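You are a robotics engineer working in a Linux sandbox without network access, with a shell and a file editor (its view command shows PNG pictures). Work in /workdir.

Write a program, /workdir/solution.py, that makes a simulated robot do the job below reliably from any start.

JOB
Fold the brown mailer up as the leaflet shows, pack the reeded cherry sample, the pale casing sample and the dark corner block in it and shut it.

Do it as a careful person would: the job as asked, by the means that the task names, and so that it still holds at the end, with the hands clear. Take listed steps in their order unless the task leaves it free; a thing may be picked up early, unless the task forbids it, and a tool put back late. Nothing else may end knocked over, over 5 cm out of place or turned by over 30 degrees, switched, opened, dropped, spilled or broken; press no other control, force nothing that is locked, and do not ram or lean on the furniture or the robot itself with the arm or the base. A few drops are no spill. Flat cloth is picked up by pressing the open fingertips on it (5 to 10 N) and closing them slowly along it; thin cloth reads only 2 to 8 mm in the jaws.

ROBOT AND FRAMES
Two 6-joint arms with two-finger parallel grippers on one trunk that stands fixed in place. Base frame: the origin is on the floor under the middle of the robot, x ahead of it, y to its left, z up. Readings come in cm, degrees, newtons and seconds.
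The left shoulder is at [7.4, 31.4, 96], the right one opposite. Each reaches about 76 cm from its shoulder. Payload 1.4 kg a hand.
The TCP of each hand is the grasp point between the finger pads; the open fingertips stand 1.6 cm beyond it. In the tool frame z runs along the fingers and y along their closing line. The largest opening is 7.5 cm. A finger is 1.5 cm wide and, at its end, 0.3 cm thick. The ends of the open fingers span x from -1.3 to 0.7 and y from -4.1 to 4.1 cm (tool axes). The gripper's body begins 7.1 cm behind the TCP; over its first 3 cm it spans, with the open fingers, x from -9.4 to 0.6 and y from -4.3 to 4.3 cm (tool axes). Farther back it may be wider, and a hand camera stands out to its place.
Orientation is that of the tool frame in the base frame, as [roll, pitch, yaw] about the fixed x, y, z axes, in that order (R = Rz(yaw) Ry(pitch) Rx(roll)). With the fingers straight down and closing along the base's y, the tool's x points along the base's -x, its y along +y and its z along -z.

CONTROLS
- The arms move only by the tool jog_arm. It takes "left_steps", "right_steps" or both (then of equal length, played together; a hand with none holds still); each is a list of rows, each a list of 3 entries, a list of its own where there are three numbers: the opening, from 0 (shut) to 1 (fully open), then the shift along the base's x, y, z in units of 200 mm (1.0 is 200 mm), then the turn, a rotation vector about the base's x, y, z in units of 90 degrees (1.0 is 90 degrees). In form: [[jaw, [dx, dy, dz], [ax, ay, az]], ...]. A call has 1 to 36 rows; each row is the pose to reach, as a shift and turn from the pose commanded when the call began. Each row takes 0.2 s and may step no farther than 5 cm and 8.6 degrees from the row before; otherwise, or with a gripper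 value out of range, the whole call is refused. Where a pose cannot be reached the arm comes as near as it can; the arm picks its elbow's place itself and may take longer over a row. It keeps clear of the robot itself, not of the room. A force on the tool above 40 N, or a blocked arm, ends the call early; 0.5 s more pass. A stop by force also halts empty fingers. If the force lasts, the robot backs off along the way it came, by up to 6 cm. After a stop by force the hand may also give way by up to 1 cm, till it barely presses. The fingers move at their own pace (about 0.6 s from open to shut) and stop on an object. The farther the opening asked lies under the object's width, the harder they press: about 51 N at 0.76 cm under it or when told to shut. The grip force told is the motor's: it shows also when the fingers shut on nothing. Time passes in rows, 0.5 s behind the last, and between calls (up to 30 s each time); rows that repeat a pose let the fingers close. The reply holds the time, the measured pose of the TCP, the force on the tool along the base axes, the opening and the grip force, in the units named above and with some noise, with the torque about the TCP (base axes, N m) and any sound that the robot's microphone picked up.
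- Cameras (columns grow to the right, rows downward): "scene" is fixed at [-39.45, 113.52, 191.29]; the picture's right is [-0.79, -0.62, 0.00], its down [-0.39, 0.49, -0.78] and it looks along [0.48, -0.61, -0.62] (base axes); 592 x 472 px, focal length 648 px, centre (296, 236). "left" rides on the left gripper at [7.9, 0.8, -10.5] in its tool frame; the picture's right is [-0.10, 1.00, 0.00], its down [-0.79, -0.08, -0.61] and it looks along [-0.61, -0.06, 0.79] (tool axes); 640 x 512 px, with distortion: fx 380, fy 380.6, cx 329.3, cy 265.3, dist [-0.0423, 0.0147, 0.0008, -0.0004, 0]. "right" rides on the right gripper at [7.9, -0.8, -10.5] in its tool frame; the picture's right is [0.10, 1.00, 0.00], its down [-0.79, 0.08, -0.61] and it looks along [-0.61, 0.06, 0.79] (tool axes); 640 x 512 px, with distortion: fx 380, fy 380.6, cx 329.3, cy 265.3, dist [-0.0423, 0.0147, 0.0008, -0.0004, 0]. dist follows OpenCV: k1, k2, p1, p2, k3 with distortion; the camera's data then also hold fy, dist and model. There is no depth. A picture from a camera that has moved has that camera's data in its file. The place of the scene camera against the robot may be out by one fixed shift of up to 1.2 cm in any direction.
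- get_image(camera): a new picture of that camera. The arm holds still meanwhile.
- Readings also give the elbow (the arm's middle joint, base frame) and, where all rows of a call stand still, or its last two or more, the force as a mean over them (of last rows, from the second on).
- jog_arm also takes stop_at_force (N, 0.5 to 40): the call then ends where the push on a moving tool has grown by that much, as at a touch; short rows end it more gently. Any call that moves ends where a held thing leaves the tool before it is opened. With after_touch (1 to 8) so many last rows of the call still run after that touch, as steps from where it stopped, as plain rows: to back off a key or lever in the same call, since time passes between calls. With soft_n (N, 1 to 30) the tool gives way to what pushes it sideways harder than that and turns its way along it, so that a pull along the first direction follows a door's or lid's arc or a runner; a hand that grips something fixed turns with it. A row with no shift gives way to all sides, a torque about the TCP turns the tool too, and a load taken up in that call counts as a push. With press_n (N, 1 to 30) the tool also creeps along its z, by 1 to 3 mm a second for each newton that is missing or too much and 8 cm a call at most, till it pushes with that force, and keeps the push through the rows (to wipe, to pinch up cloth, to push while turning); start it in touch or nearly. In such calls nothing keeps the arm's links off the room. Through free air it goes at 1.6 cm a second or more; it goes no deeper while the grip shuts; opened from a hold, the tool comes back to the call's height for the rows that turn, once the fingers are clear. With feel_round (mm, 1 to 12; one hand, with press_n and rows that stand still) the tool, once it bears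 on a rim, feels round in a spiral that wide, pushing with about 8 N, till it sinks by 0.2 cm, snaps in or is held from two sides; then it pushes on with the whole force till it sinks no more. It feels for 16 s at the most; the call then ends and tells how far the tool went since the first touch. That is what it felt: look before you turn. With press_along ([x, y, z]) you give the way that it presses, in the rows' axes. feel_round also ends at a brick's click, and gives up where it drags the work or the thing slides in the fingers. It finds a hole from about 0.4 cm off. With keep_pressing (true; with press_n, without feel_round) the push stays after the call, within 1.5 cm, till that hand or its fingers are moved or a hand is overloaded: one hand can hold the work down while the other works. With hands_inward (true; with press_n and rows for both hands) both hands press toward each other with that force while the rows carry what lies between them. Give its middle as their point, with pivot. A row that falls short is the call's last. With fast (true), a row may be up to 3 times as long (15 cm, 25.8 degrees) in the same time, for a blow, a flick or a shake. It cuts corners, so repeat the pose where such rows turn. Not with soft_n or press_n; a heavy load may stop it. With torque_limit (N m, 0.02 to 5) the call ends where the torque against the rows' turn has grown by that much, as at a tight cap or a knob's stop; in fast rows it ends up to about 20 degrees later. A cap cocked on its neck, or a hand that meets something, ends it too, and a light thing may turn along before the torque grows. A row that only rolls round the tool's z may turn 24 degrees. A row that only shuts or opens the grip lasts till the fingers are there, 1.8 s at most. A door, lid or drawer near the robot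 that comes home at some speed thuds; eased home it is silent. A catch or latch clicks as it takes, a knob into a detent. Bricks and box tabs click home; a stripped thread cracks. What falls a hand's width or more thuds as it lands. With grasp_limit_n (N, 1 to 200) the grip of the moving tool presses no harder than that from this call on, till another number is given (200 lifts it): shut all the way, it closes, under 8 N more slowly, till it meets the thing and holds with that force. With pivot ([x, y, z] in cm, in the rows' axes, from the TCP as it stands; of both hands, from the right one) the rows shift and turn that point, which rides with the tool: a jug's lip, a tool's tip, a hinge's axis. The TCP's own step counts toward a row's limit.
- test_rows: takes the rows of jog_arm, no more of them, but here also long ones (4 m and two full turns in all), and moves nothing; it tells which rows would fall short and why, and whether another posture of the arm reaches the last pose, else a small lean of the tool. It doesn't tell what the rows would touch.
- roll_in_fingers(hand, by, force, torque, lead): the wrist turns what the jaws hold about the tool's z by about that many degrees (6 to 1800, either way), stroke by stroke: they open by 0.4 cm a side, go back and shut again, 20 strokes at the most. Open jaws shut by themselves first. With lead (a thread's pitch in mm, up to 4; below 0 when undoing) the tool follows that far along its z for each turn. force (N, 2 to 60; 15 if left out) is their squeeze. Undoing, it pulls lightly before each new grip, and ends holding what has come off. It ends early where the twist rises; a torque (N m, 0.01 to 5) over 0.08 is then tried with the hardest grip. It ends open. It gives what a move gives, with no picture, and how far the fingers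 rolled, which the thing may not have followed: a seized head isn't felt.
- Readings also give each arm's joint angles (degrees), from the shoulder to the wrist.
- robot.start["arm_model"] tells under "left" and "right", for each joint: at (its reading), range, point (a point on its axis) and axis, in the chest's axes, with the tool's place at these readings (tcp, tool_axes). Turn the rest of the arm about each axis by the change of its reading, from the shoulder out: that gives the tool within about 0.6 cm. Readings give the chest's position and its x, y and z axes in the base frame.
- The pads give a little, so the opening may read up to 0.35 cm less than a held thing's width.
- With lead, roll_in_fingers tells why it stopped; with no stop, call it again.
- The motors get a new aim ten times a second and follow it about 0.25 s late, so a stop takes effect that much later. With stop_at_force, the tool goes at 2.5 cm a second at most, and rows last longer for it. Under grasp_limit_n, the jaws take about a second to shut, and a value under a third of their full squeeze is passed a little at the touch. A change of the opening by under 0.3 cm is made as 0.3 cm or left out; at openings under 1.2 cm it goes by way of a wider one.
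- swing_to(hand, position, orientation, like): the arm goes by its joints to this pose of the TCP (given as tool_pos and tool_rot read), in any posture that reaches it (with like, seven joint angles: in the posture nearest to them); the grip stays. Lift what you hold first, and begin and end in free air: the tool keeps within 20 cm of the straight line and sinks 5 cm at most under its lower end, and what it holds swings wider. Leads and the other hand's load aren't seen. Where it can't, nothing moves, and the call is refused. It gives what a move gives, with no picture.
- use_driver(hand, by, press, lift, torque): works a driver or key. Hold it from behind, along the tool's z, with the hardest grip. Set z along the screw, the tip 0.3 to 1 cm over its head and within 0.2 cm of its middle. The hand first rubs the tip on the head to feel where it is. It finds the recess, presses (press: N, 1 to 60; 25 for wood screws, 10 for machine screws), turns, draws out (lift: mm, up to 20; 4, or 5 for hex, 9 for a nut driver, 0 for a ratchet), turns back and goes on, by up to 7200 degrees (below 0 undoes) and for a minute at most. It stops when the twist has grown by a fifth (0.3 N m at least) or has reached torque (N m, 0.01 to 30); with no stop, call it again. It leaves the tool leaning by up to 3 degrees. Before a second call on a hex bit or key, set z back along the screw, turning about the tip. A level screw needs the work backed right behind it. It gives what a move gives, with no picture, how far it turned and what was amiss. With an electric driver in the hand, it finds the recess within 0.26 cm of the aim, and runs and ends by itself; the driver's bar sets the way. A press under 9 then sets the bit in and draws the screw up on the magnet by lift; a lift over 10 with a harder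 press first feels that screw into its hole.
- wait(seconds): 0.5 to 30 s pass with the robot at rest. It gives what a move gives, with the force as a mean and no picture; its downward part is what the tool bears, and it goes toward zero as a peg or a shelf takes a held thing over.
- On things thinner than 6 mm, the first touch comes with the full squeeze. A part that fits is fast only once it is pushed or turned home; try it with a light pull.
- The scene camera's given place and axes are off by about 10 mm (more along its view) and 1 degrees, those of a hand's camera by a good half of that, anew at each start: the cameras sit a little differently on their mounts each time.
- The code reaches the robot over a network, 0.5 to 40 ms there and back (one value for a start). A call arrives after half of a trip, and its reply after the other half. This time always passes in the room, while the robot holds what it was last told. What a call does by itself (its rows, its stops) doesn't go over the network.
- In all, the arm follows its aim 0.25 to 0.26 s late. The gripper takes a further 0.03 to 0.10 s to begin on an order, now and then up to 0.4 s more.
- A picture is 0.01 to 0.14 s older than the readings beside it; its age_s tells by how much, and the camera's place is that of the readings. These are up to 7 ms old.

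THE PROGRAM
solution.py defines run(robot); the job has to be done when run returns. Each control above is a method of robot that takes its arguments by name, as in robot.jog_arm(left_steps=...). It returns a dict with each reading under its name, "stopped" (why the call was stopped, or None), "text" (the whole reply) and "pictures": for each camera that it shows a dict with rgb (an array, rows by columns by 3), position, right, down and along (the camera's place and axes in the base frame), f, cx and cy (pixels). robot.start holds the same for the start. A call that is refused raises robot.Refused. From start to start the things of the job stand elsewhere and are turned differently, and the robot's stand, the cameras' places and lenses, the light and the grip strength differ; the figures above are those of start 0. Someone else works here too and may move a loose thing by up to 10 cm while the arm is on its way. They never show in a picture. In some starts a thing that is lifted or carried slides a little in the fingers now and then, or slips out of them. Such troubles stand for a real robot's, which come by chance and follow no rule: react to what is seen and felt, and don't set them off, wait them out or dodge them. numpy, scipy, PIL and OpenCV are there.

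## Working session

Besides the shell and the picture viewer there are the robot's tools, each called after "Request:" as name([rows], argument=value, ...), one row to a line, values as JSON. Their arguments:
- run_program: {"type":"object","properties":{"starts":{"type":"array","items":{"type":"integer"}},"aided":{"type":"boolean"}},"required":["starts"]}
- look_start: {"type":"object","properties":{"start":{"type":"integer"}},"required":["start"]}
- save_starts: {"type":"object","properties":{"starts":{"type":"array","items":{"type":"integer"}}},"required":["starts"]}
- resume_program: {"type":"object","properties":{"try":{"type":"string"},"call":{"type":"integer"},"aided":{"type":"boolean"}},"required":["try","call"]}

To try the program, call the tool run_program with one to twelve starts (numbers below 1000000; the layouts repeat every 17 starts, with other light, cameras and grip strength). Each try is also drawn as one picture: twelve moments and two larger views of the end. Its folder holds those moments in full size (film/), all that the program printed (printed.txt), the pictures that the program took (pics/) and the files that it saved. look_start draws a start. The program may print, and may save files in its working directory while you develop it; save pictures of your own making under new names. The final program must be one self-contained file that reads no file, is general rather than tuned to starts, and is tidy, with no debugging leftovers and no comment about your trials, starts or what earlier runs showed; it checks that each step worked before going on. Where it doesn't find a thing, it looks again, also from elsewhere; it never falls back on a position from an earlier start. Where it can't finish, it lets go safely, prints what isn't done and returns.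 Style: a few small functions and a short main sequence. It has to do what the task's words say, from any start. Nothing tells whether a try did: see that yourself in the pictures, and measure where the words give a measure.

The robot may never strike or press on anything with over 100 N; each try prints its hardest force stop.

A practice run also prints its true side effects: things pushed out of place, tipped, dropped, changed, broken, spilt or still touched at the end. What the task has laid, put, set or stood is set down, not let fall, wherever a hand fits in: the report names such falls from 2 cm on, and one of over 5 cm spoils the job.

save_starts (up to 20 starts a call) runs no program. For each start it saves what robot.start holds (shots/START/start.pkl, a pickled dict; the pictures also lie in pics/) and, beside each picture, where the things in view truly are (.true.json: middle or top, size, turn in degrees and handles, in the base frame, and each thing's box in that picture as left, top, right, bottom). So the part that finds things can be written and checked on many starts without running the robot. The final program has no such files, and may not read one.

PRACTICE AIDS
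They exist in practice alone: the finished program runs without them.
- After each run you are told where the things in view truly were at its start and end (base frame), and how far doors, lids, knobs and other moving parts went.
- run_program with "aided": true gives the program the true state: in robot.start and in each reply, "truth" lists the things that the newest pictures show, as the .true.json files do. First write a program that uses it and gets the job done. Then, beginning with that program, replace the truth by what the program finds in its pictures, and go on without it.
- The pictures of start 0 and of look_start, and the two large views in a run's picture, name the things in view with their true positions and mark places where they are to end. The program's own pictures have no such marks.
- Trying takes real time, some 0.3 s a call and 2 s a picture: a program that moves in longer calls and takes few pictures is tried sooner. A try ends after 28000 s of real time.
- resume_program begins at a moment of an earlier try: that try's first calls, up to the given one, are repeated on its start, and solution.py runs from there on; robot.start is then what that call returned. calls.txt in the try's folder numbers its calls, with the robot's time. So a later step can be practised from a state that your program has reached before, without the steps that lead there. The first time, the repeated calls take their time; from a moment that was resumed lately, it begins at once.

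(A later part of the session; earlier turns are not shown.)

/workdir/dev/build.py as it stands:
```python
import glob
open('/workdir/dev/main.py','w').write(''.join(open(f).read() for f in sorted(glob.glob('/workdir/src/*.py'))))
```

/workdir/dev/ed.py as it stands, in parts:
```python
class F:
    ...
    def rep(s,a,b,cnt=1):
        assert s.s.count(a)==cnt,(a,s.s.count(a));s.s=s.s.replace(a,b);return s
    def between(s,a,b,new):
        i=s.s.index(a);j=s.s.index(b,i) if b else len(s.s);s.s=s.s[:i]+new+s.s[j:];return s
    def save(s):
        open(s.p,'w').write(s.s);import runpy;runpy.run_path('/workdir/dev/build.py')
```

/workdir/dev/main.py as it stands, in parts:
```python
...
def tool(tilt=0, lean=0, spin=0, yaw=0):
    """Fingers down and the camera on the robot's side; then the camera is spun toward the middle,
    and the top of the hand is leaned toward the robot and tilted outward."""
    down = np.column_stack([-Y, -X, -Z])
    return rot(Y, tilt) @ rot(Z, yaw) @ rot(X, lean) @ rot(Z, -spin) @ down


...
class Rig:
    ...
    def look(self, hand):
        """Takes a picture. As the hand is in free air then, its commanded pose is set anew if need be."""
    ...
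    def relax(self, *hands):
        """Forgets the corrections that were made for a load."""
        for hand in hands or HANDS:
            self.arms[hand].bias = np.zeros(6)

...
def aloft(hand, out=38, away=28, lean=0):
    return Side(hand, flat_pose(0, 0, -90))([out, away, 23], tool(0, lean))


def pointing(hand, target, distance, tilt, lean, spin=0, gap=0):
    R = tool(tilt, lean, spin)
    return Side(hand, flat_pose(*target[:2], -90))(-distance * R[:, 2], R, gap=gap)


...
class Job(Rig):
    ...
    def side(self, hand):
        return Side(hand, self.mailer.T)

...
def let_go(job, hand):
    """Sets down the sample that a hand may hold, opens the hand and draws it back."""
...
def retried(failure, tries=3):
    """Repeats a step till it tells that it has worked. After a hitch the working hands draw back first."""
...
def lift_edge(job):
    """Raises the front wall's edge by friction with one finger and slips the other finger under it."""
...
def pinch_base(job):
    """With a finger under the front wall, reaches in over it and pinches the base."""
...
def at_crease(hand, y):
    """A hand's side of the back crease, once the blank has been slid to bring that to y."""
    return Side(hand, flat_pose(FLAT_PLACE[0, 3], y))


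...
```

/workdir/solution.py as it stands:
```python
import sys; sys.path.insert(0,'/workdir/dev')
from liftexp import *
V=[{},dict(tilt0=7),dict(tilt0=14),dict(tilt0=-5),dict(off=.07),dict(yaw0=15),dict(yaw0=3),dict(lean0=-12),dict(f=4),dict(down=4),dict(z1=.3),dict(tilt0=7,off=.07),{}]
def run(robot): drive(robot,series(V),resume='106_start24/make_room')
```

```bash
cd /workdir && cat dev/liftexp.py && cat dev/res.sh && cat dev/sol_drive.py && cat dev/ed.py && cat dev/drv.py && cat src/b_eye.py
```

```text
from drv import *
def attempt(job,tilt0=0,yaw0=7,lean0=-5,off=.15,z1=.7,astep=.5,aturn=7,f=7,down=.5,pause=0,merge=False):
    side, arm, gap, half = job.side('right'), job.arms['right'], 6.75, 3.5
    def at(out, z, tilt=tilt0, lean=lean0, yaw=yaw0, inward=0, down=0):
        return side([11.95 + out, half - 2, z], tool(tilt, lean, 90, yaw), vec(-inward, 0, -down), gap, vec(.54, half, 0))
    def arc(z, *slant, inward=f):
        return at(np.sqrt(17.6 ** 2 - z * z) - 17.6, z, *slant, inward=inward)
    job.relax('right')
    job.go('right', at(-1, 3), at(-1, 1)); job.go('right', at(-1, 0, down=2), at(-1, 1.2), at(1, 1.2), step=.6)
    job.go('right', at(1, -.4, down=.5), step=.3)
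    floor = side.local(arm.place())[2] - .25
    job.go('right', *[at(0, floor, inward=force, down=down) for force in (f*.57, f+1, f+1)], step=.2)
    T=job.robot.truth;s=f"fw0 {T['front wall']['now']}"
    job.go('right', at(0, floor, inward=f, down=down), at(0, z1, inward=f), step=off)
    s+=f" slip {side.local(arm.place())[2]-floor-.25-17.6*sin(T['back wall']['now'])-6.3*sin(T['front wall']['now']):.2f}"
    if pause: job.wait(pause)
    job.go('right', arc(1.5), arc(2.24, max(12,tilt0), 12), arc(3.2, 29, 21, 5), arc(3.2, 29, 21, -8, inward=2.8), step=astep, turn=aturn)
    s+=f" -> bw {T['back wall']['now']} fw {T['front wall']['now']}"
    job.go('right', at(4, 4, 29, 21, -8), at(3, 5, 10, 10))
    return s
def holding(job):
    def h(out, z, down=0, tilt=55): return job.side('left')([out, 0, z], tool(tilt), -down * Z)
    job.relax(); job.go('left', h(12, 8), h(8.5, 1.2)); job.hold('left', h(8.5, .1, 2), h(8.5, .1, 14), step=.4)
    job.go('right', pointing('right', job.mailer.T[:3, 3] - 9 * Y, 18, 15, 5, gap=FULL_GAP)); job.see('right')
def series(V):
    def f(job):
        holding(job)
        for v in V:
            try: print(v,attempt(job,**v))
            except Hitch as e: print(v,e);return
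    return [('exp',f)]
#!/bin/bash
# res.sh CHECKPOINT FIRST [LAST] : writes a resuming solution.py
L=${3:+,\'$3\'}
cat > /workdir/solution.py <<EOF
import sys; sys.path.insert(0,'/workdir/dev')
from drv import *
def run(robot): drive(robot,steps('$2'$L),resume='$1')
EOF
import sys; sys.path.insert(0,'/workdir/dev')
from drv import *
def run(robot): drive(robot,steps())
class F:
    def __init__(s,name):
        import glob;s.p=glob.glob(f'/workdir/src/{name}*.py')[0];s.s=open(s.p).read()
    def rep(s,a,b,cnt=1):
        assert s.s.count(a)==cnt,(a,s.s.count(a));s.s=s.s.replace(a,b);return s
    def between(s,a,b,new):
        i=s.s.index(a);j=s.s.index(b,i) if b else len(s.s);s.s=s.s[:i]+new+s.s[j:];return s
    def save(s):
        open(s.p,'w').write(s.s);import runpy;runpy.run_path('/workdir/dev/build.py')
"""dev wrapper: runs steps of dev/main.py, logs truth against estimates, writes checkpoints"""
import sys,pickle,time,traceback,os,re
sys.path.insert(0,'/workdir/dev')
import main as M
from main import *
np.set_printoptions(precision=1,suppress=True,linewidth=250)
class Spy:
    def __init__(s,robot,n=0,truth=None):
        s.r=robot;s.n=n;s.truth=truth or {};s.fresh={};s.log=[];s.Refused=robot.Refused;s.start=robot.start;s.t=0;s.f=open('log.txt','w');s.job=None;s.take('start',{},robot.start)
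    def say(s,*a): print(f'#{s.n} t{s.t:.0f}',*a,file=s.f,flush=True)
    def take(s,name,kw,r):
        s.t=r.get('t',s.t);s.last=r
        if 'truth' in r: s.fresh={t['name'].replace('brown mailer ',''):t for t in r['truth']};s.truth.update(s.fresh)
        if r.get('heard'): s.say('HEARD',r['heard'])
        if r.get('stopped'): s.say('STOPPED',r['stopped'])
        s.log.append(dict(n=s.n,name=name,kw=kw,r={k:v for k,v in r.items() if k not in('pictures','arm_model')},goal={h:(a.tip(a.goal),a.point,a.push,a.errors) for h,a in s.job.arms.items()} if s.job else None))
        if name=='get_image':
            c=kw['camera'];d=r['pictures'][c];a=s.job.arms.get(c);s.log[-1].update(data={k:v for k,v in d.items() if k!='rgb'})
            if a and c+'_tool_pos' in r: a.read(r)
            s.log[-1]['T']=a.camera(a.q) if a else camera_pose(d)
    def __getattr__(s,name):
        def call(**kw):
            s.n+=1
            try: r=getattr(s.r,name)(**kw)
            except s.r.Refused as e: s.say('REFUSED',e);raise
            s.take(name,kw,r);return r
        return call
    def angles(s): return ' '.join(f"{''.join(w[0] for w in k.split())}={t['now']:.0f}" for k,t in sorted(s.fresh.items()) if 'now' in t and abs(t['now'])>1.5)
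    def where(s):
        t=s.fresh.get('brown mailer');return f"box{t['centre']} y{t['yaw']:.0f} t{t['tilt']}" if t else 'box?'
def estimate(m):
    F=m.frames()[0];return f"est{F[:3,3]} y{bearing(F[:,0]):.1f} "+' '.join(f"{''.join(w[0] for w in k.split())}={v:.0f}" for k,v in m.folds.items())
def drive(robot,steps,resume=None,patch=None):
    t0=time.time()
    if resume:
        job,n,truth=pickle.load(open(f'/workdir/runs/{resume}.pkl','rb'));spy=job.robot=Spy(robot,n,truth)
    else: spy=Spy(robot);job=Job(spy)
    spy.job=job;shares=[];fits=[]
    def hook(owner,name,after):
        f=getattr(owner,name)
        def g(*a,**k):
            try: r=f(*a,**k)
            except Trouble as e: spy.say('  trouble in',name,e);raise
            after(a,r);return r
        setattr(owner,name,g)
    def fitted(a,r): shares.append(round(r[1],2));fits.append((spy.n,a[0].T,a[1],a[2:],r))
    hook(Picture,'fit',fitted)
    def seen(a,r): spy.say('see',a[1],a[2:],(np.array(shares)*100).round(),'\n     ',estimate(job.mailer),'\n     ',spy.where(),spy.angles());shares.clear()
    hook(Job,'see',seen)
    hook(Picture,'scan',lambda a,r:spy.say('scan',a[2],r))
    hook(M,'let_go',lambda a,r:spy.say('let_go',a[1]))
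    hook(Rig,'move',lambda a,r:0)
    def cal(a,r):
        spy.say('cal',r,np.array(shares)*100,'tips',len(a[2]),estimate(job.mailer),spy.where());shares.clear()
        for h,arm in job.arms.items(): spy.say('   ',h,arm.errors)
    hook(M,'fit_errors',cal)
    def noted(a,r): spy.say('samples',[f"{n.split()[0]} {s.place} e{s.place-spy.truth[n]['centre'][:2]} {wrap(s.heading-spy.truth[n]['yaw']-90,90):.0f}" if n in spy.truth else n for n,s in r.items()])
    hook(Job,'note_samples',noted)
    for n in('pick_up','parking_place','pull_closer'): hook(M,n,lambda a,r,n=n:spy.say(n,a[1],r))
    for n in getattr(M,'TRACE',TRACE):
        if hasattr(M,n): hook(M,n,lambda a,r,n=n:spy.say('done',n,r if isinstance(r,(bool,float,np.bool_)) else '',[round(x.opening,2) for x in job.arms.values()]))
    if patch: patch(job,spy)
    try:
        for name,f in steps:
            f(job);spy.say('STEP',name,f'real {time.time()-t0:.0f}');print(name,spy.n,end='; ')
            job.robot=None;pickle.dump((job,spy.n,spy.truth),open(name+'.pkl','wb'));job.robot=spy
    except Exception as e:
        print('FAIL',spy.n,repr(e)[:300]);spy.say(traceback.format_exc())
    print(f'real {time.time()-t0:.0f} sim {spy.t:.0f}');pickle.dump((spy.log,fits),open('log.pkl','wb'))
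TRACE='lift_edge pinch_base flip_base overfold_back straighten_back lock_inner_wall place_in_box lies_in_box take_lid crease_tuck shut_lid'.split()
def steps(first=None,last=None):
    S=[(n,getattr(M,n)) for n in 'survey make_room fold_back_wall fold_front_wall fold_right_side fold_left_side pack_samples fold_wings close_box'.split()];N=[n for n,_ in S]
    return S[N.index(first) if first else 0:N.index(last)+1 if last else None]


# ---------------------------------------------------------------- the mailer's shape

def both_halves(half):
    return half + [(-x, y) for x, y in half[::-1]]


# Each panel of the flat blank: the panel it hangs on, the way it points, and its outline, which
# begins on its crease. x runs along the box, y from the front wall toward the lid.
PANELS = {
    'base': (None, Y, both_halves([(9.83, -5.65), (9.83, 5.65)])),
    'front': ('base', -Y, both_halves([(9.5, -5.65), (9.5, -11.95), (1.05, -11.95), (.7, -11.15), (0, -10.9)])),
    'back': ('base', Y, both_halves([(9.5, 5.65), (9.5, 11.97)])),
    'lid': ('back', Y, both_halves([(8.7, 11.97), (8.7, 22.93)])),
    'tuck': ('lid', Y, both_halves([(8.2, 22.93), (8.2, 26.5), (7.93, 27.5), (7.2, 28.23), (6.2, 28.5)])),
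}
EAR = [(9.5, 5.9), (14.35, 5.9), (14.75, 6.4), (14.75, 10.1), (12.3, 11.6), (9.5, 11.75)]
SIDE_PANELS = {
    'front ear': ('front', [(x, -y) for x, y in EAR]),
    'back ear': ('back', EAR),
    'wing': ('lid', [(8.7, 12.1), (9.5, 12.4), (11, 13.1), (12.1, 14), (13, 15.1), (14.15, 17), (14.15, 20.4),
                     (8.7, 22.15)]),
    'outer': ('base', [(9.83, -5.78), (16.12, -5.78), (16.12, 5.78), (9.83, 5.78)]),
    'top': ('outer', [(16.12, -5.35), (16.82, -5.35), (16.82, 5.35), (16.12, 5.35)]),
    'inner': ('top', [(16.82, -5.35), (23, -5.05), (23, -4), (23.25, -3.9), (23.25, -2), (23, -1.9), (23, 1.9),
                      (23.25, 2), (23.25, 3.9), (23, 4), (23, 5.05), (16.82, 5.35)]),
}
PANELS.update({
    f'{hand} {name}': (parent if parent in PANELS else f'{hand} {parent}', -SIGN[hand] * X,
                       [(-SIGN[hand] * x, y) for x, y in corners])
    for hand in HANDS for name, (parent, corners) in SIDE_PANELS.items()})
BOARD = .3
CORNERS = [np.c_[corners, np.full(len(corners), BOARD / 2)] for _, _, corners in PANELS.values()]


def rim_points(spacing=.5):
    """Points round all panels: their panel's number, their place and their edge's direction."""
    points = []
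    for number, corners in enumerate(CORNERS):
        for a, b in zip(corners, np.roll(corners, -1, 0)):
            count = int(norm(b - a) / spacing)
            points += [(number, a + (b - a) * (k + .5) / count, unit(b - a)) for k in range(count)]
    return map(np.array, zip(*points))


RIM_PANEL, RIM_PLACE, RIM_ALONG = rim_points()


class Mailer(namedtuple('Mailer', 'T folds root', defaults=({}, 'base'))):
    """The mailer: the pose of the blank's frame, its creases' angles and the panel that lies flat."""

    def folded(self, folds, **changes):
        return self._replace(folds={**self.folds, **folds}, **changes)

    def frames(self):
        frames = {None: np.eye(4)}
        for (name, (parent, way, _)), corners in zip(PANELS.items(), CORNERS):
            angle = self.folds.get(name)
            frames[name] = frames[parent] @ hinged(corners[0], np.cross(way, Z), angle) if angle else frames[parent]
        return self.T @ inv(frames[self.root]) @ np.array([frames[name] for name in PANELS])

    def rim(self, chosen, points=RIM_PLACE, weight=1):
        frames = self.frames()[RIM_PANEL[chosen]]
        return np.einsum('nij,nj->ni', frames[:, :3, :3], points[chosen]) + weight * frames[:, :3, 3]


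# ---------------------------------------------------------------- the samples

Kind = namedtuple('Kind', 'length width hue slot')  # slot: its place along the box
KINDS = {'reeded cherry sample': Kind(7.5, 4.4, 1.74, -5.35),
         'pale casing sample': Kind(7.5, 4.4, .55, 5.35),
         'dark corner block': Kind(4.6, 4.6, 1.34, 0)}
THICKNESS = 1.8
Sample = namedtuple('Sample', 'place heading')


def grid(step, z):
    """Points over the part of the table that is within reach, as an image."""
    return np.stack(np.broadcast_arrays(np.arange(15, 78, step), np.arange(-72, 72, step)[:, None], z), -1)


# ---------------------------------------------------------------- pictures

def camera_pose(data):
    return pose(data['position'] - TABLE_HEIGHT * Z, np.column_stack([data['right'], data['down'], data['along']]))


class Picture:
    """A picture with its camera's pose. `light` is the brightness against the table's. `hue` is 0 on the
    green table and about 1 on card; `warmth` is the same, but fades in the shade and is nan on the dark hands."""

    def __init__(self, data, T):
        self.T = T
        self.focal, self.centre = vec(data['f'], data.get('fy', data['f'])), vec(data['cx'], data['cy'])
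        self.distortion = np.array(data.get('dist', np.zeros(5)), float)
        rgb = cv2.GaussianBlur(data['rgb'].astype(np.float32), (0, 0), .8)
        red, green, _ = (rgb / self.table_colour(rgb)).transpose(2, 0, 1)
        self.hue, self.light = 7 * (red - green) / (red + green + .02), (red + green) / 2
        warmth = 7 * (red - green) / (red + green + .5)
        self.warmth = np.where((self.light > .3) | (warmth > .75), warmth, np.nan)

    @property
    def eye(self):
        return self.T[:3, 3]

    def table_colour(self, rgb):
        """The colour of the greenest lit pixels among those that show the middle of the table."""
        pixels = np.dstack(np.mgrid[:rgb.shape[0]:4, :rgb.shape[1]:4][::-1])
        rays = np.insert((pixels - self.centre) / self.focal, 2, 1, 2) @ self.T[:3, :3].T
        places = self.eye + rays * self.eye[2] / np.maximum(-rays[..., 2:], .01)
        colours = cv2.blur(rgb, (7, 7))[::4, ::4]
        lit, inside = colours.sum(2) > 150, (abs(places[..., :2] - (44, 0)) < (26, 62)).all(2)
        colours = colours[lit & inside if (lit & inside).sum() > 300 else lit]
        hue = colours[:, 0] / colours[:, 1]
        return np.median(colours[hue < 1.06 * np.percentile(hue, 4)], 0)

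    def pixels(self, points, T=None):
        p = apply(inv(self.T if T is None else T), points)
        x, y = np.moveaxis(np.clip(p[..., :2] / np.maximum(p[..., 2:], 1), -2.5, 2.5), -1, 0)
        k1, k2, p1, p2, k3 = self.distortion
        r = x * x + y * y
        scale = 1 + r * (k1 + r * (k2 + r * k3))
        bent = x * scale + 2 * p1 * x * y + p2 * (r + 2 * x * x), y * scale + p1 * (r + 2 * y * y) + 2 * p2 * x * y
        return np.stack(bent, -1) * self.focal + self.centre

    def at(self, image, points):
        """The image's values where it shows the points; nan outside of it."""
        return map_coordinates(image, np.moveaxis(self.pixels(points), -1, 0)[::-1], order=1, cval=np.nan)

    def silhouette(self, mailer):
        """The rim points on the mailer's silhouette: numbers, places and directions outward."""
        def spot(places):
            return np.clip(self.pixels(places).round() + 600, 0, 1799).astype(np.int32)

        canvas = np.zeros((1800, 1800), np.uint8)
        for frame, corners in zip(mailer.frames(), CORNERS):
            outline = np.linspace(corners, np.roll(corners, -1, 0), 4, False, axis=1).reshape(-1, 3)
            cv2.fillPoly(canvas, [spot(apply(frame, outline))], 1)
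        numbers = np.arange(len(RIM_PANEL))
        points = mailer.rim(numbers)
        across = unit(np.cross(mailer.rim(numbers, RIM_ALONG, 0), points - self.eye))
        ahead, behind = (canvas[tuple(spot(points + s * across).T[::-1])].astype(int) for s in (.5, -.5))
        keep = ahead != behind
        return numbers[keep], points[keep], (across * (behind - ahead)[:, None])[keep]

    def edges(self, mailer, reach):
        """Where card gives way to table near the silhouette: the rim points' numbers, the planes
        (point, normal) in which they are seen, and how many could have been seen."""
        numbers, points, outward = self.silhouette(mailer)
        offsets = np.arange(-reach - .4, reach + .41, .05)
        warmth = self.at(self.warmth, points[:, None] + offsets[:, None] * outward[:, None])
        fall = -gaussian_filter1d(np.minimum(warmth, 1.2), 2, order=1, truncate=3)[:, 8:-8]
        best = np.argmax(np.nan_to_num(fall) * np.exp(-.5 * (offsets[8:-8] / reach) ** 2), 1)
        each = np.arange(len(points))
        found = (fall[each, best] > .06) & (warmth[each, best + 14] < .5)
        thickness = BOARD / 2 * abs((mailer.frames()[RIM_PANEL[numbers], :3, 2] * outward).sum(1))
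        seen = points + (offsets[best + 8] - thickness)[:, None] * outward
        return numbers[found], seen[found], outward[found], np.isfinite(fall[:, fall.shape[1] // 2]).sum()

    def search(self, mailer, shift, turn, step):
        """The mailer moved over the table, within these bounds, to where it fits best."""
        _, points, outward = self.silhouette(mailer)
        ray = points - self.eye
        outward = unit(outward - ray * outward[:, 2:] / ray[:, 2:]) * step * .8
        pairs = np.stack([points - outward, points + outward])[:, ::len(points) // 110 + 1]
        card = np.clip(2 * self.warmth - 1, -1, 1)
        grid = np.arange(-shift, shift + .01, step)
        shifts, best = vec(*itertools.product(grid, grid, [0])), []
        for angle in np.arange(-turn, turn + .01, 3 * step):
            T = hinged(mailer.T[:3, 3], Z, angle)
            inside, outside = np.nan_to_num(self.at(card, apply(T, pairs)[:, None] + shifts[:, None]))
            score = (inside - outside).sum(1)
            best.append((score.max(), pose(shifts[score.argmax()]) @ T))
        return mailer._replace(T=max(best, key=lambda entry: entry[0])[1] @ mailer.T)

    def fit(self, mailer, creases=(), free=(0, 1, 5), reaches=(2, 1, .5, .3)):
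        """Fits the pose and the given creases to the edges; also gives the share that fits."""
        def changed(v):
            motion = np.zeros(6)
            motion[list(free)] = v[:len(free)]
            folds = {name: mailer.folds.get(name, 0) + 10 * by for name, by in zip(creases, v[len(free):])}
            return mailer.folded(folds, T=mailer.T @ twist(motion * [1, 1, 1, 4, 4, 4]))

        def misses(v):
            return np.r_[((changed(v).rim(numbers) - seen) * outward).sum(1), .15 * reach * v]

        v = np.zeros(len(free) + len(creases))
        for reach in reaches:
            numbers, seen, outward, visible = self.edges(changed(v), reach)
            v = least_squares(misses, v, loss='cauchy', f_scale=reach / 4, xtol=1e-3, ftol=1e-4).x
        return changed(v), (abs(misses(v)[:len(numbers)]) < .2).sum() / max(visible, 40)

    def scan(self, mailer, crease):
        """The fold of a flap at which its edges fall best on edges in the picture."""
        flat, bent = (mailer.folded({crease: angle}).rim(slice(None)) for angle in (0, 50))
        moving = np.flatnonzero(norm(bent - flat, axis=1) > .8)
        angles, scores = np.arange(-70, 121, 2), []
        for trial in (mailer.folded({crease: angle}) for angle in angles):
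            points = trial.rim(moving)
            rays = unit(points - self.eye)
            across = unit(np.cross(trial.rim(moving, RIM_ALONG, 0), rays))
            light, hue = (self.at(image, points + vec(-.3, 0, .3)[:, None, None] * across)
                          for image in (self.light, self.hue))
            contrast = np.minimum(np.ptp(np.log(light + .05), 0) + .4 * np.ptp(hue, 0), .6) * (hue.max(0) > .7)
            facing = abs((trial.frames()[RIM_PANEL[moving], :3, 2] * rays).sum(1))
            scores.append(np.nansum(contrast * np.clip(facing * 3, .5, 1)))
        return angles[gaussian_filter1d(scores, 1).argmax()]

    def fingertip(self, guess):
        """The pixel of the dark finger's end near the guess, or None."""
        left, top = guess.round().astype(int) - (36, 28)
        light = self.light[top:top + 66, left:left + 72]
        dark = (light < (np.percentile(light[-8:], 12) + np.percentile(light[:12], 30)) / 2).astype(np.uint8)
        _, labels = cv2.connectedComponents(cv2.morphologyEx(dark, cv2.MORPH_OPEN, np.ones((3, 3))))
        finger = labels == np.bincount(labels[-1], labels[-1] > 0).argmax()
        row = finger.any(1).argmax()
        if not 4 <= row < 54 or not 10 <= (column := int(np.flatnonzero(finger[row + 2]).mean())) < 61:
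            return None
        patch = light[row - 3:row + 8, column - 10:column + 11]
        ground, tip = np.median(patch[0]), np.median(patch[7:, 9:12])
        cover = np.clip((ground - patch) / max(ground - tip, .3), 0, 1)
        cover[cover < .12] = 0
        if cover[0].sum() > 1.5 or not 4 < cover[7].sum() < 17:
            return None
        return vec(left + column - 10 + cover[3:7].sum(0) @ np.arange(21) / cover[3:7].sum(),
                   top + row + 3.5 - cover[:7, 8:13].mean(1).sum())

    def bare(self, points):
        return (abs(self.at(self.warmth, points)) < .2) & (self.at(self.light, points) > .4)

    def blobs(self, mask, z):
        """The mask's patches of about a sample's size, on the plane z: their points and those round them."""
        points = grid(.15, z)
        image = (self.at(mask.astype(np.float32), points) > .5).astype(np.uint8)
        image = cv2.morphologyEx(cv2.medianBlur(image, 5), cv2.MORPH_OPEN, np.ones((7, 7)))
        count, labels, stats, _ = cv2.connectedComponentsWithStats(image)
        for blob in (labels == k for k in range(1, count) if 600 < stats[k, 4] < 3200):
            yield points[blob], points[cv2.dilate(blob.astype(np.uint8), np.ones((13, 13))) > blob]

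    def samples(self):
        """The samples that lie in full view on the table, each with its misfit."""
        _, labels = cv2.connectedComponents(cv2.erode((self.light < .3).astype(np.uint8), np.ones((5, 5))))
        clear = cv2.dilate((np.isin(labels, labels[-1]) & (labels > 0)).astype(np.uint8), np.ones((11, 11))) == 0
        bright = (self.light > 1.4) & (self.hue < .75)
        for mask, lowest, doubt in ((self.hue > .3) | bright, 0, 0), (self.hue > 1.15, .3, .3), (bright, 1.2, .4):
            for inside, ring in self.blobs(mask & clear, (lowest + THICKNESS) / 2):
                hue, table = np.median(self.at(self.hue, inside)), self.bare(ring).mean()
                hidden = 1 - (self.at(clear.astype(float), ring) > .5).mean()
                place, sides, angle = cv2.minAreaRect(inside[:, :2].astype(np.float32))
                slant = (place - self.eye[:2]) / self.eye[2] * (THICKNESS - lowest)
                sides = sides - abs(slant @ rot(Z, angle)[:2, :2])
                for name, kind in KINDS.items():
                    misfit = (doubt + norm(np.sort(sides) - (kind.width, kind.length))
                              + 3 * max(0, abs(hue - kind.hue) - .2) + 4 * max(0, .45 - table) + 5 * hidden)
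                    if misfit < 1.5 and min(norm(place - shoulder(hand)) for hand in HANDS) < 67:
                        yield misfit, name, Sample(vec(*place), angle + 90 * sides.argmax())
```

```bash
cd /workdir && cat > tmp/e1.py <<'EOF'
import sys; sys.path.insert(0,'dev')
from ed import F
f=F('d')
f.between("    job.go('right', at(0, floor, inward=7, down=.5), *map(arc","    picture = job.look('right')",
"""    job.go('right', at(0, floor, inward=7, down=.5), at(0, .7, inward=7), step=.15)
    job.go('right', arc(1.5), arc(2.24, 12, 12), arc(3.2, 29, 21, 5), arc(3.2, 29, 21, -8, inward=2.8), step=.5)
""")
f.rep("def lift_edge(job):","def lift_edge(job, skew):")
f.rep("def at(out, z, tilt=0, lean=-5, yaw=7, inward=0, down=0):","def at(out, z, tilt=0, lean=-5, yaw=skew, inward=0, down=0):")
f.between("@retried('the blank could not be lifted', 6)","def at_crease(hand, y):",
'''@retried('the blank could not be lifted', 5)
def take_base(job):
    """The left hand holds the blank down till the right one has its base between the fingers."""
    def holding(out, z, down=0, tilt=55):
        return job.side('left')([out, 0, z], tool(tilt), -down * Z)

    job.relax()
    job.go('right', pointing('right', job.mailer.T[:3, 3] - 9 * Y, 18, 15, 5, gap=FULL_GAP))
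    job.see('right')
    job.go('left', holding(12, 8), holding(8.5, 1.2))
    job.go('left', holding(8.5, .1, 2), holding(8.5, .1, 14), step=.4)
    job.see('right')
    pinched = any(lift_edge(job, skew) for skew in (12, 7, 3, 7)) and pinch_base(job)
    job.go('left', holding(8.5, .3), holding(12, 3.5), holding(32, 10, tilt=30), aloft('left'))
    return pinched or let_go(job, 'right')


''')
f.save()
EOF
python tmp/e1.py && dev/res.sh 106_start24/make_room fold_back_wall fold_back_wall && ls runs | tail -5
```

```text
106_start3
107_start24
108_start24
109_start24
110_start24
```

Request:
resume_program(try="106_start24", call=142, aided=true)

```text
start 24: the program ran to its end; ended at 349 s after 57 calls; force stops 0; side effects: none; picture: runs/111_start24/film.png
truly, at the start (base frame, cm): brown mailer middle [33.4, -26.9, 74.1], turned 76.0 degrees; reeded cherry sample middle [41.4, 9.1, 74.9], turned 55.0 degrees; brown mailer inside top [33.0, -26.8, 74.3], turned 76.0 degrees; pale casing sample middle [40.8, 23.7, 74.9], turned -86.0 degrees; dark corner block middle [49.0, -46.8, 74.9], turned -77.0 degrees; brown mailer back wall middle [24.9, -24.8, 74.1], turned to -0.0 degrees (shut 90.0, open 0.0); brown mailer left back ear middle [22.1, -36.5, 74.1], turned to 0.0 degrees (shut 90.0, open 0.0); brown mailer left outer wall middle [30.3, -39.5, 74.1], turned to -0.0 degrees (shut 90.0, open 0.0); brown mailer lid middle [16.5, -22.7, 74.1], turned to -0.0 degrees (shut 90.0, open 0.0); brown mailer front wall middle [41.9, -29.0, 74.1], turned to 0.0 degrees (shut 90.0, open 0.0); brown mailer right back ear middle [27.9, -13.2, 74.1], turned to 0.0 degrees (shut 90.0, open 0.0); brown mailer right outer wall middle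 [36.6, -14.3, 74.1], turned to -0.0 degrees (shut 90.0, open 0.0); brown mailer left wall top middle [29.4, -42.9, 74.1], turned to 0.0 degrees (shut 90.0, open 0.0); brown mailer left lid wing middle [13.8, -33.4, 74.1], turned to 0.0 degrees (shut 90.0, open 0.0); brown mailer left front ear middle [38.9, -40.6, 74.1], turned to -0.0 degrees (shut 90.0, open 0.0); brown mailer right lid wing middle [19.1, -12.0, 74.1], turned to 0.0 degrees (shut 90.0, open 0.0)
truly, at the end (base frame, cm): brown mailer middle [40.8, 3.4, 79.8], turned 0.0 degrees; brown mailer inside top [40.8, 3.6, 79.4], turned 0.0 degrees; pale casing sample middle [56.6, 41.2, 74.9], turned -79.0 degrees; dark corner block middle [50.4, -50.0, 74.9], turned -99.0 degrees; brown mailer tuck flap middle [41.0, 24.4, 74.2], turned to 0.1 degrees (shut 90.0, open 0.0); brown mailer left lid wing middle [29.9, 16.2, 74.2], turned to 0.2 degrees (shut 90.0, open 0.0); brown mailer lid middle [40.9, 16.1, 74.2], turned to 0.0 degrees (shut 90.0, open 0.0); brown mailer left front ear middle [28.8, 2.0, 88.3], turned to 0.0 degrees (shut 90.0, open 0.0); brown mailer left outer wall middle [27.8, 3.5, 79.7], turned to 1.4 degrees (shut 90.0, open 0.0); brown mailer left wall top middle [24.3, 3.6, 79.7], turned to -0.1 degrees (shut 90.0, open 0.0); brown mailer front wall middle [40.8, 1.9, 88.5], turned to 0.6 degrees (shut 90.0, open 0.0); brown mailer left inner wall middle [20.9, 3.7, 79.7], turned to 0.2 degrees (shut 90.0, open 0.0); brown mailer right lid wing middle [51.9, 16.1, 74.3], turned to 0.2 degrees (shut 90.0, open 0.0); brown mailer back wall middle [40.9, 7.5, 74.2], turned to 80.4 degrees (shut 90.0, open 0.0)
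truly, parts that move: brown mailer back wall turns from 90 (shut) to 0 (open) degrees: -0 at the start, -0 to 161.2 on the way, 80.4 at the end; brown mailer left back ear turns from 90 (shut) to 0 (open) degrees: 0 at the start, -78.9 to 0.3 on the way, 0.1 at the end; brown mailer left outer wall turns from 90 (shut) to 0 (open) degrees: -0 at the start, -0.3 to 4.1 on the way, 1.4 at the end; brown mailer lid turns from 90 (shut) to 0 (open) degrees: -0 at the start, -0 to 2.6 on the way, 0 at the end; brown mailer front wall turns from 90 (shut) to 0 (open) degrees: 0 at the start, -1 to 5.8 on the way, 0.6 at the end; brown mailer right back ear turns from 90 (shut) to 0 (open) degrees: 0 at the start, -78.9 to 0.1 on the way, -1.5 at the end; brown mailer right outer wall turns from 90 (shut) to 0 (open) degrees: -0 at the start, -0 to 1.5 on the way, 0.7 at the end; brown mailer left wall top turns from 90 (shut) to 0 (open) degrees: 0 at the start, -0.1 to 0 on the way, -0.1 at the end
fold_back_wall 199; real 272 sim 349
```

```bash
cd /workdir && grep -v "^ " runs/111_start24/log.txt | cut -c1-160 | head -30; cp dev/sol_drive.py solution.py
```

```text
#144 t213 see right () [85.] 
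#147 t220 see right () [78.] 
#154 t235 done lift_edge False [0.0, 6.89]
#161 t247 done lift_edge False [0.0, 6.89]
#169 t265 done lift_edge True [0.0, 5.17]
#171 t270 done pinch_base True [0.0, 0.23]
#179 t300 done flip_base  [0.0, 0.23]
#193 t336 done overfold_back  [0.0, 0.23]
#199 t349 STEP fold_back_wall real 272
```

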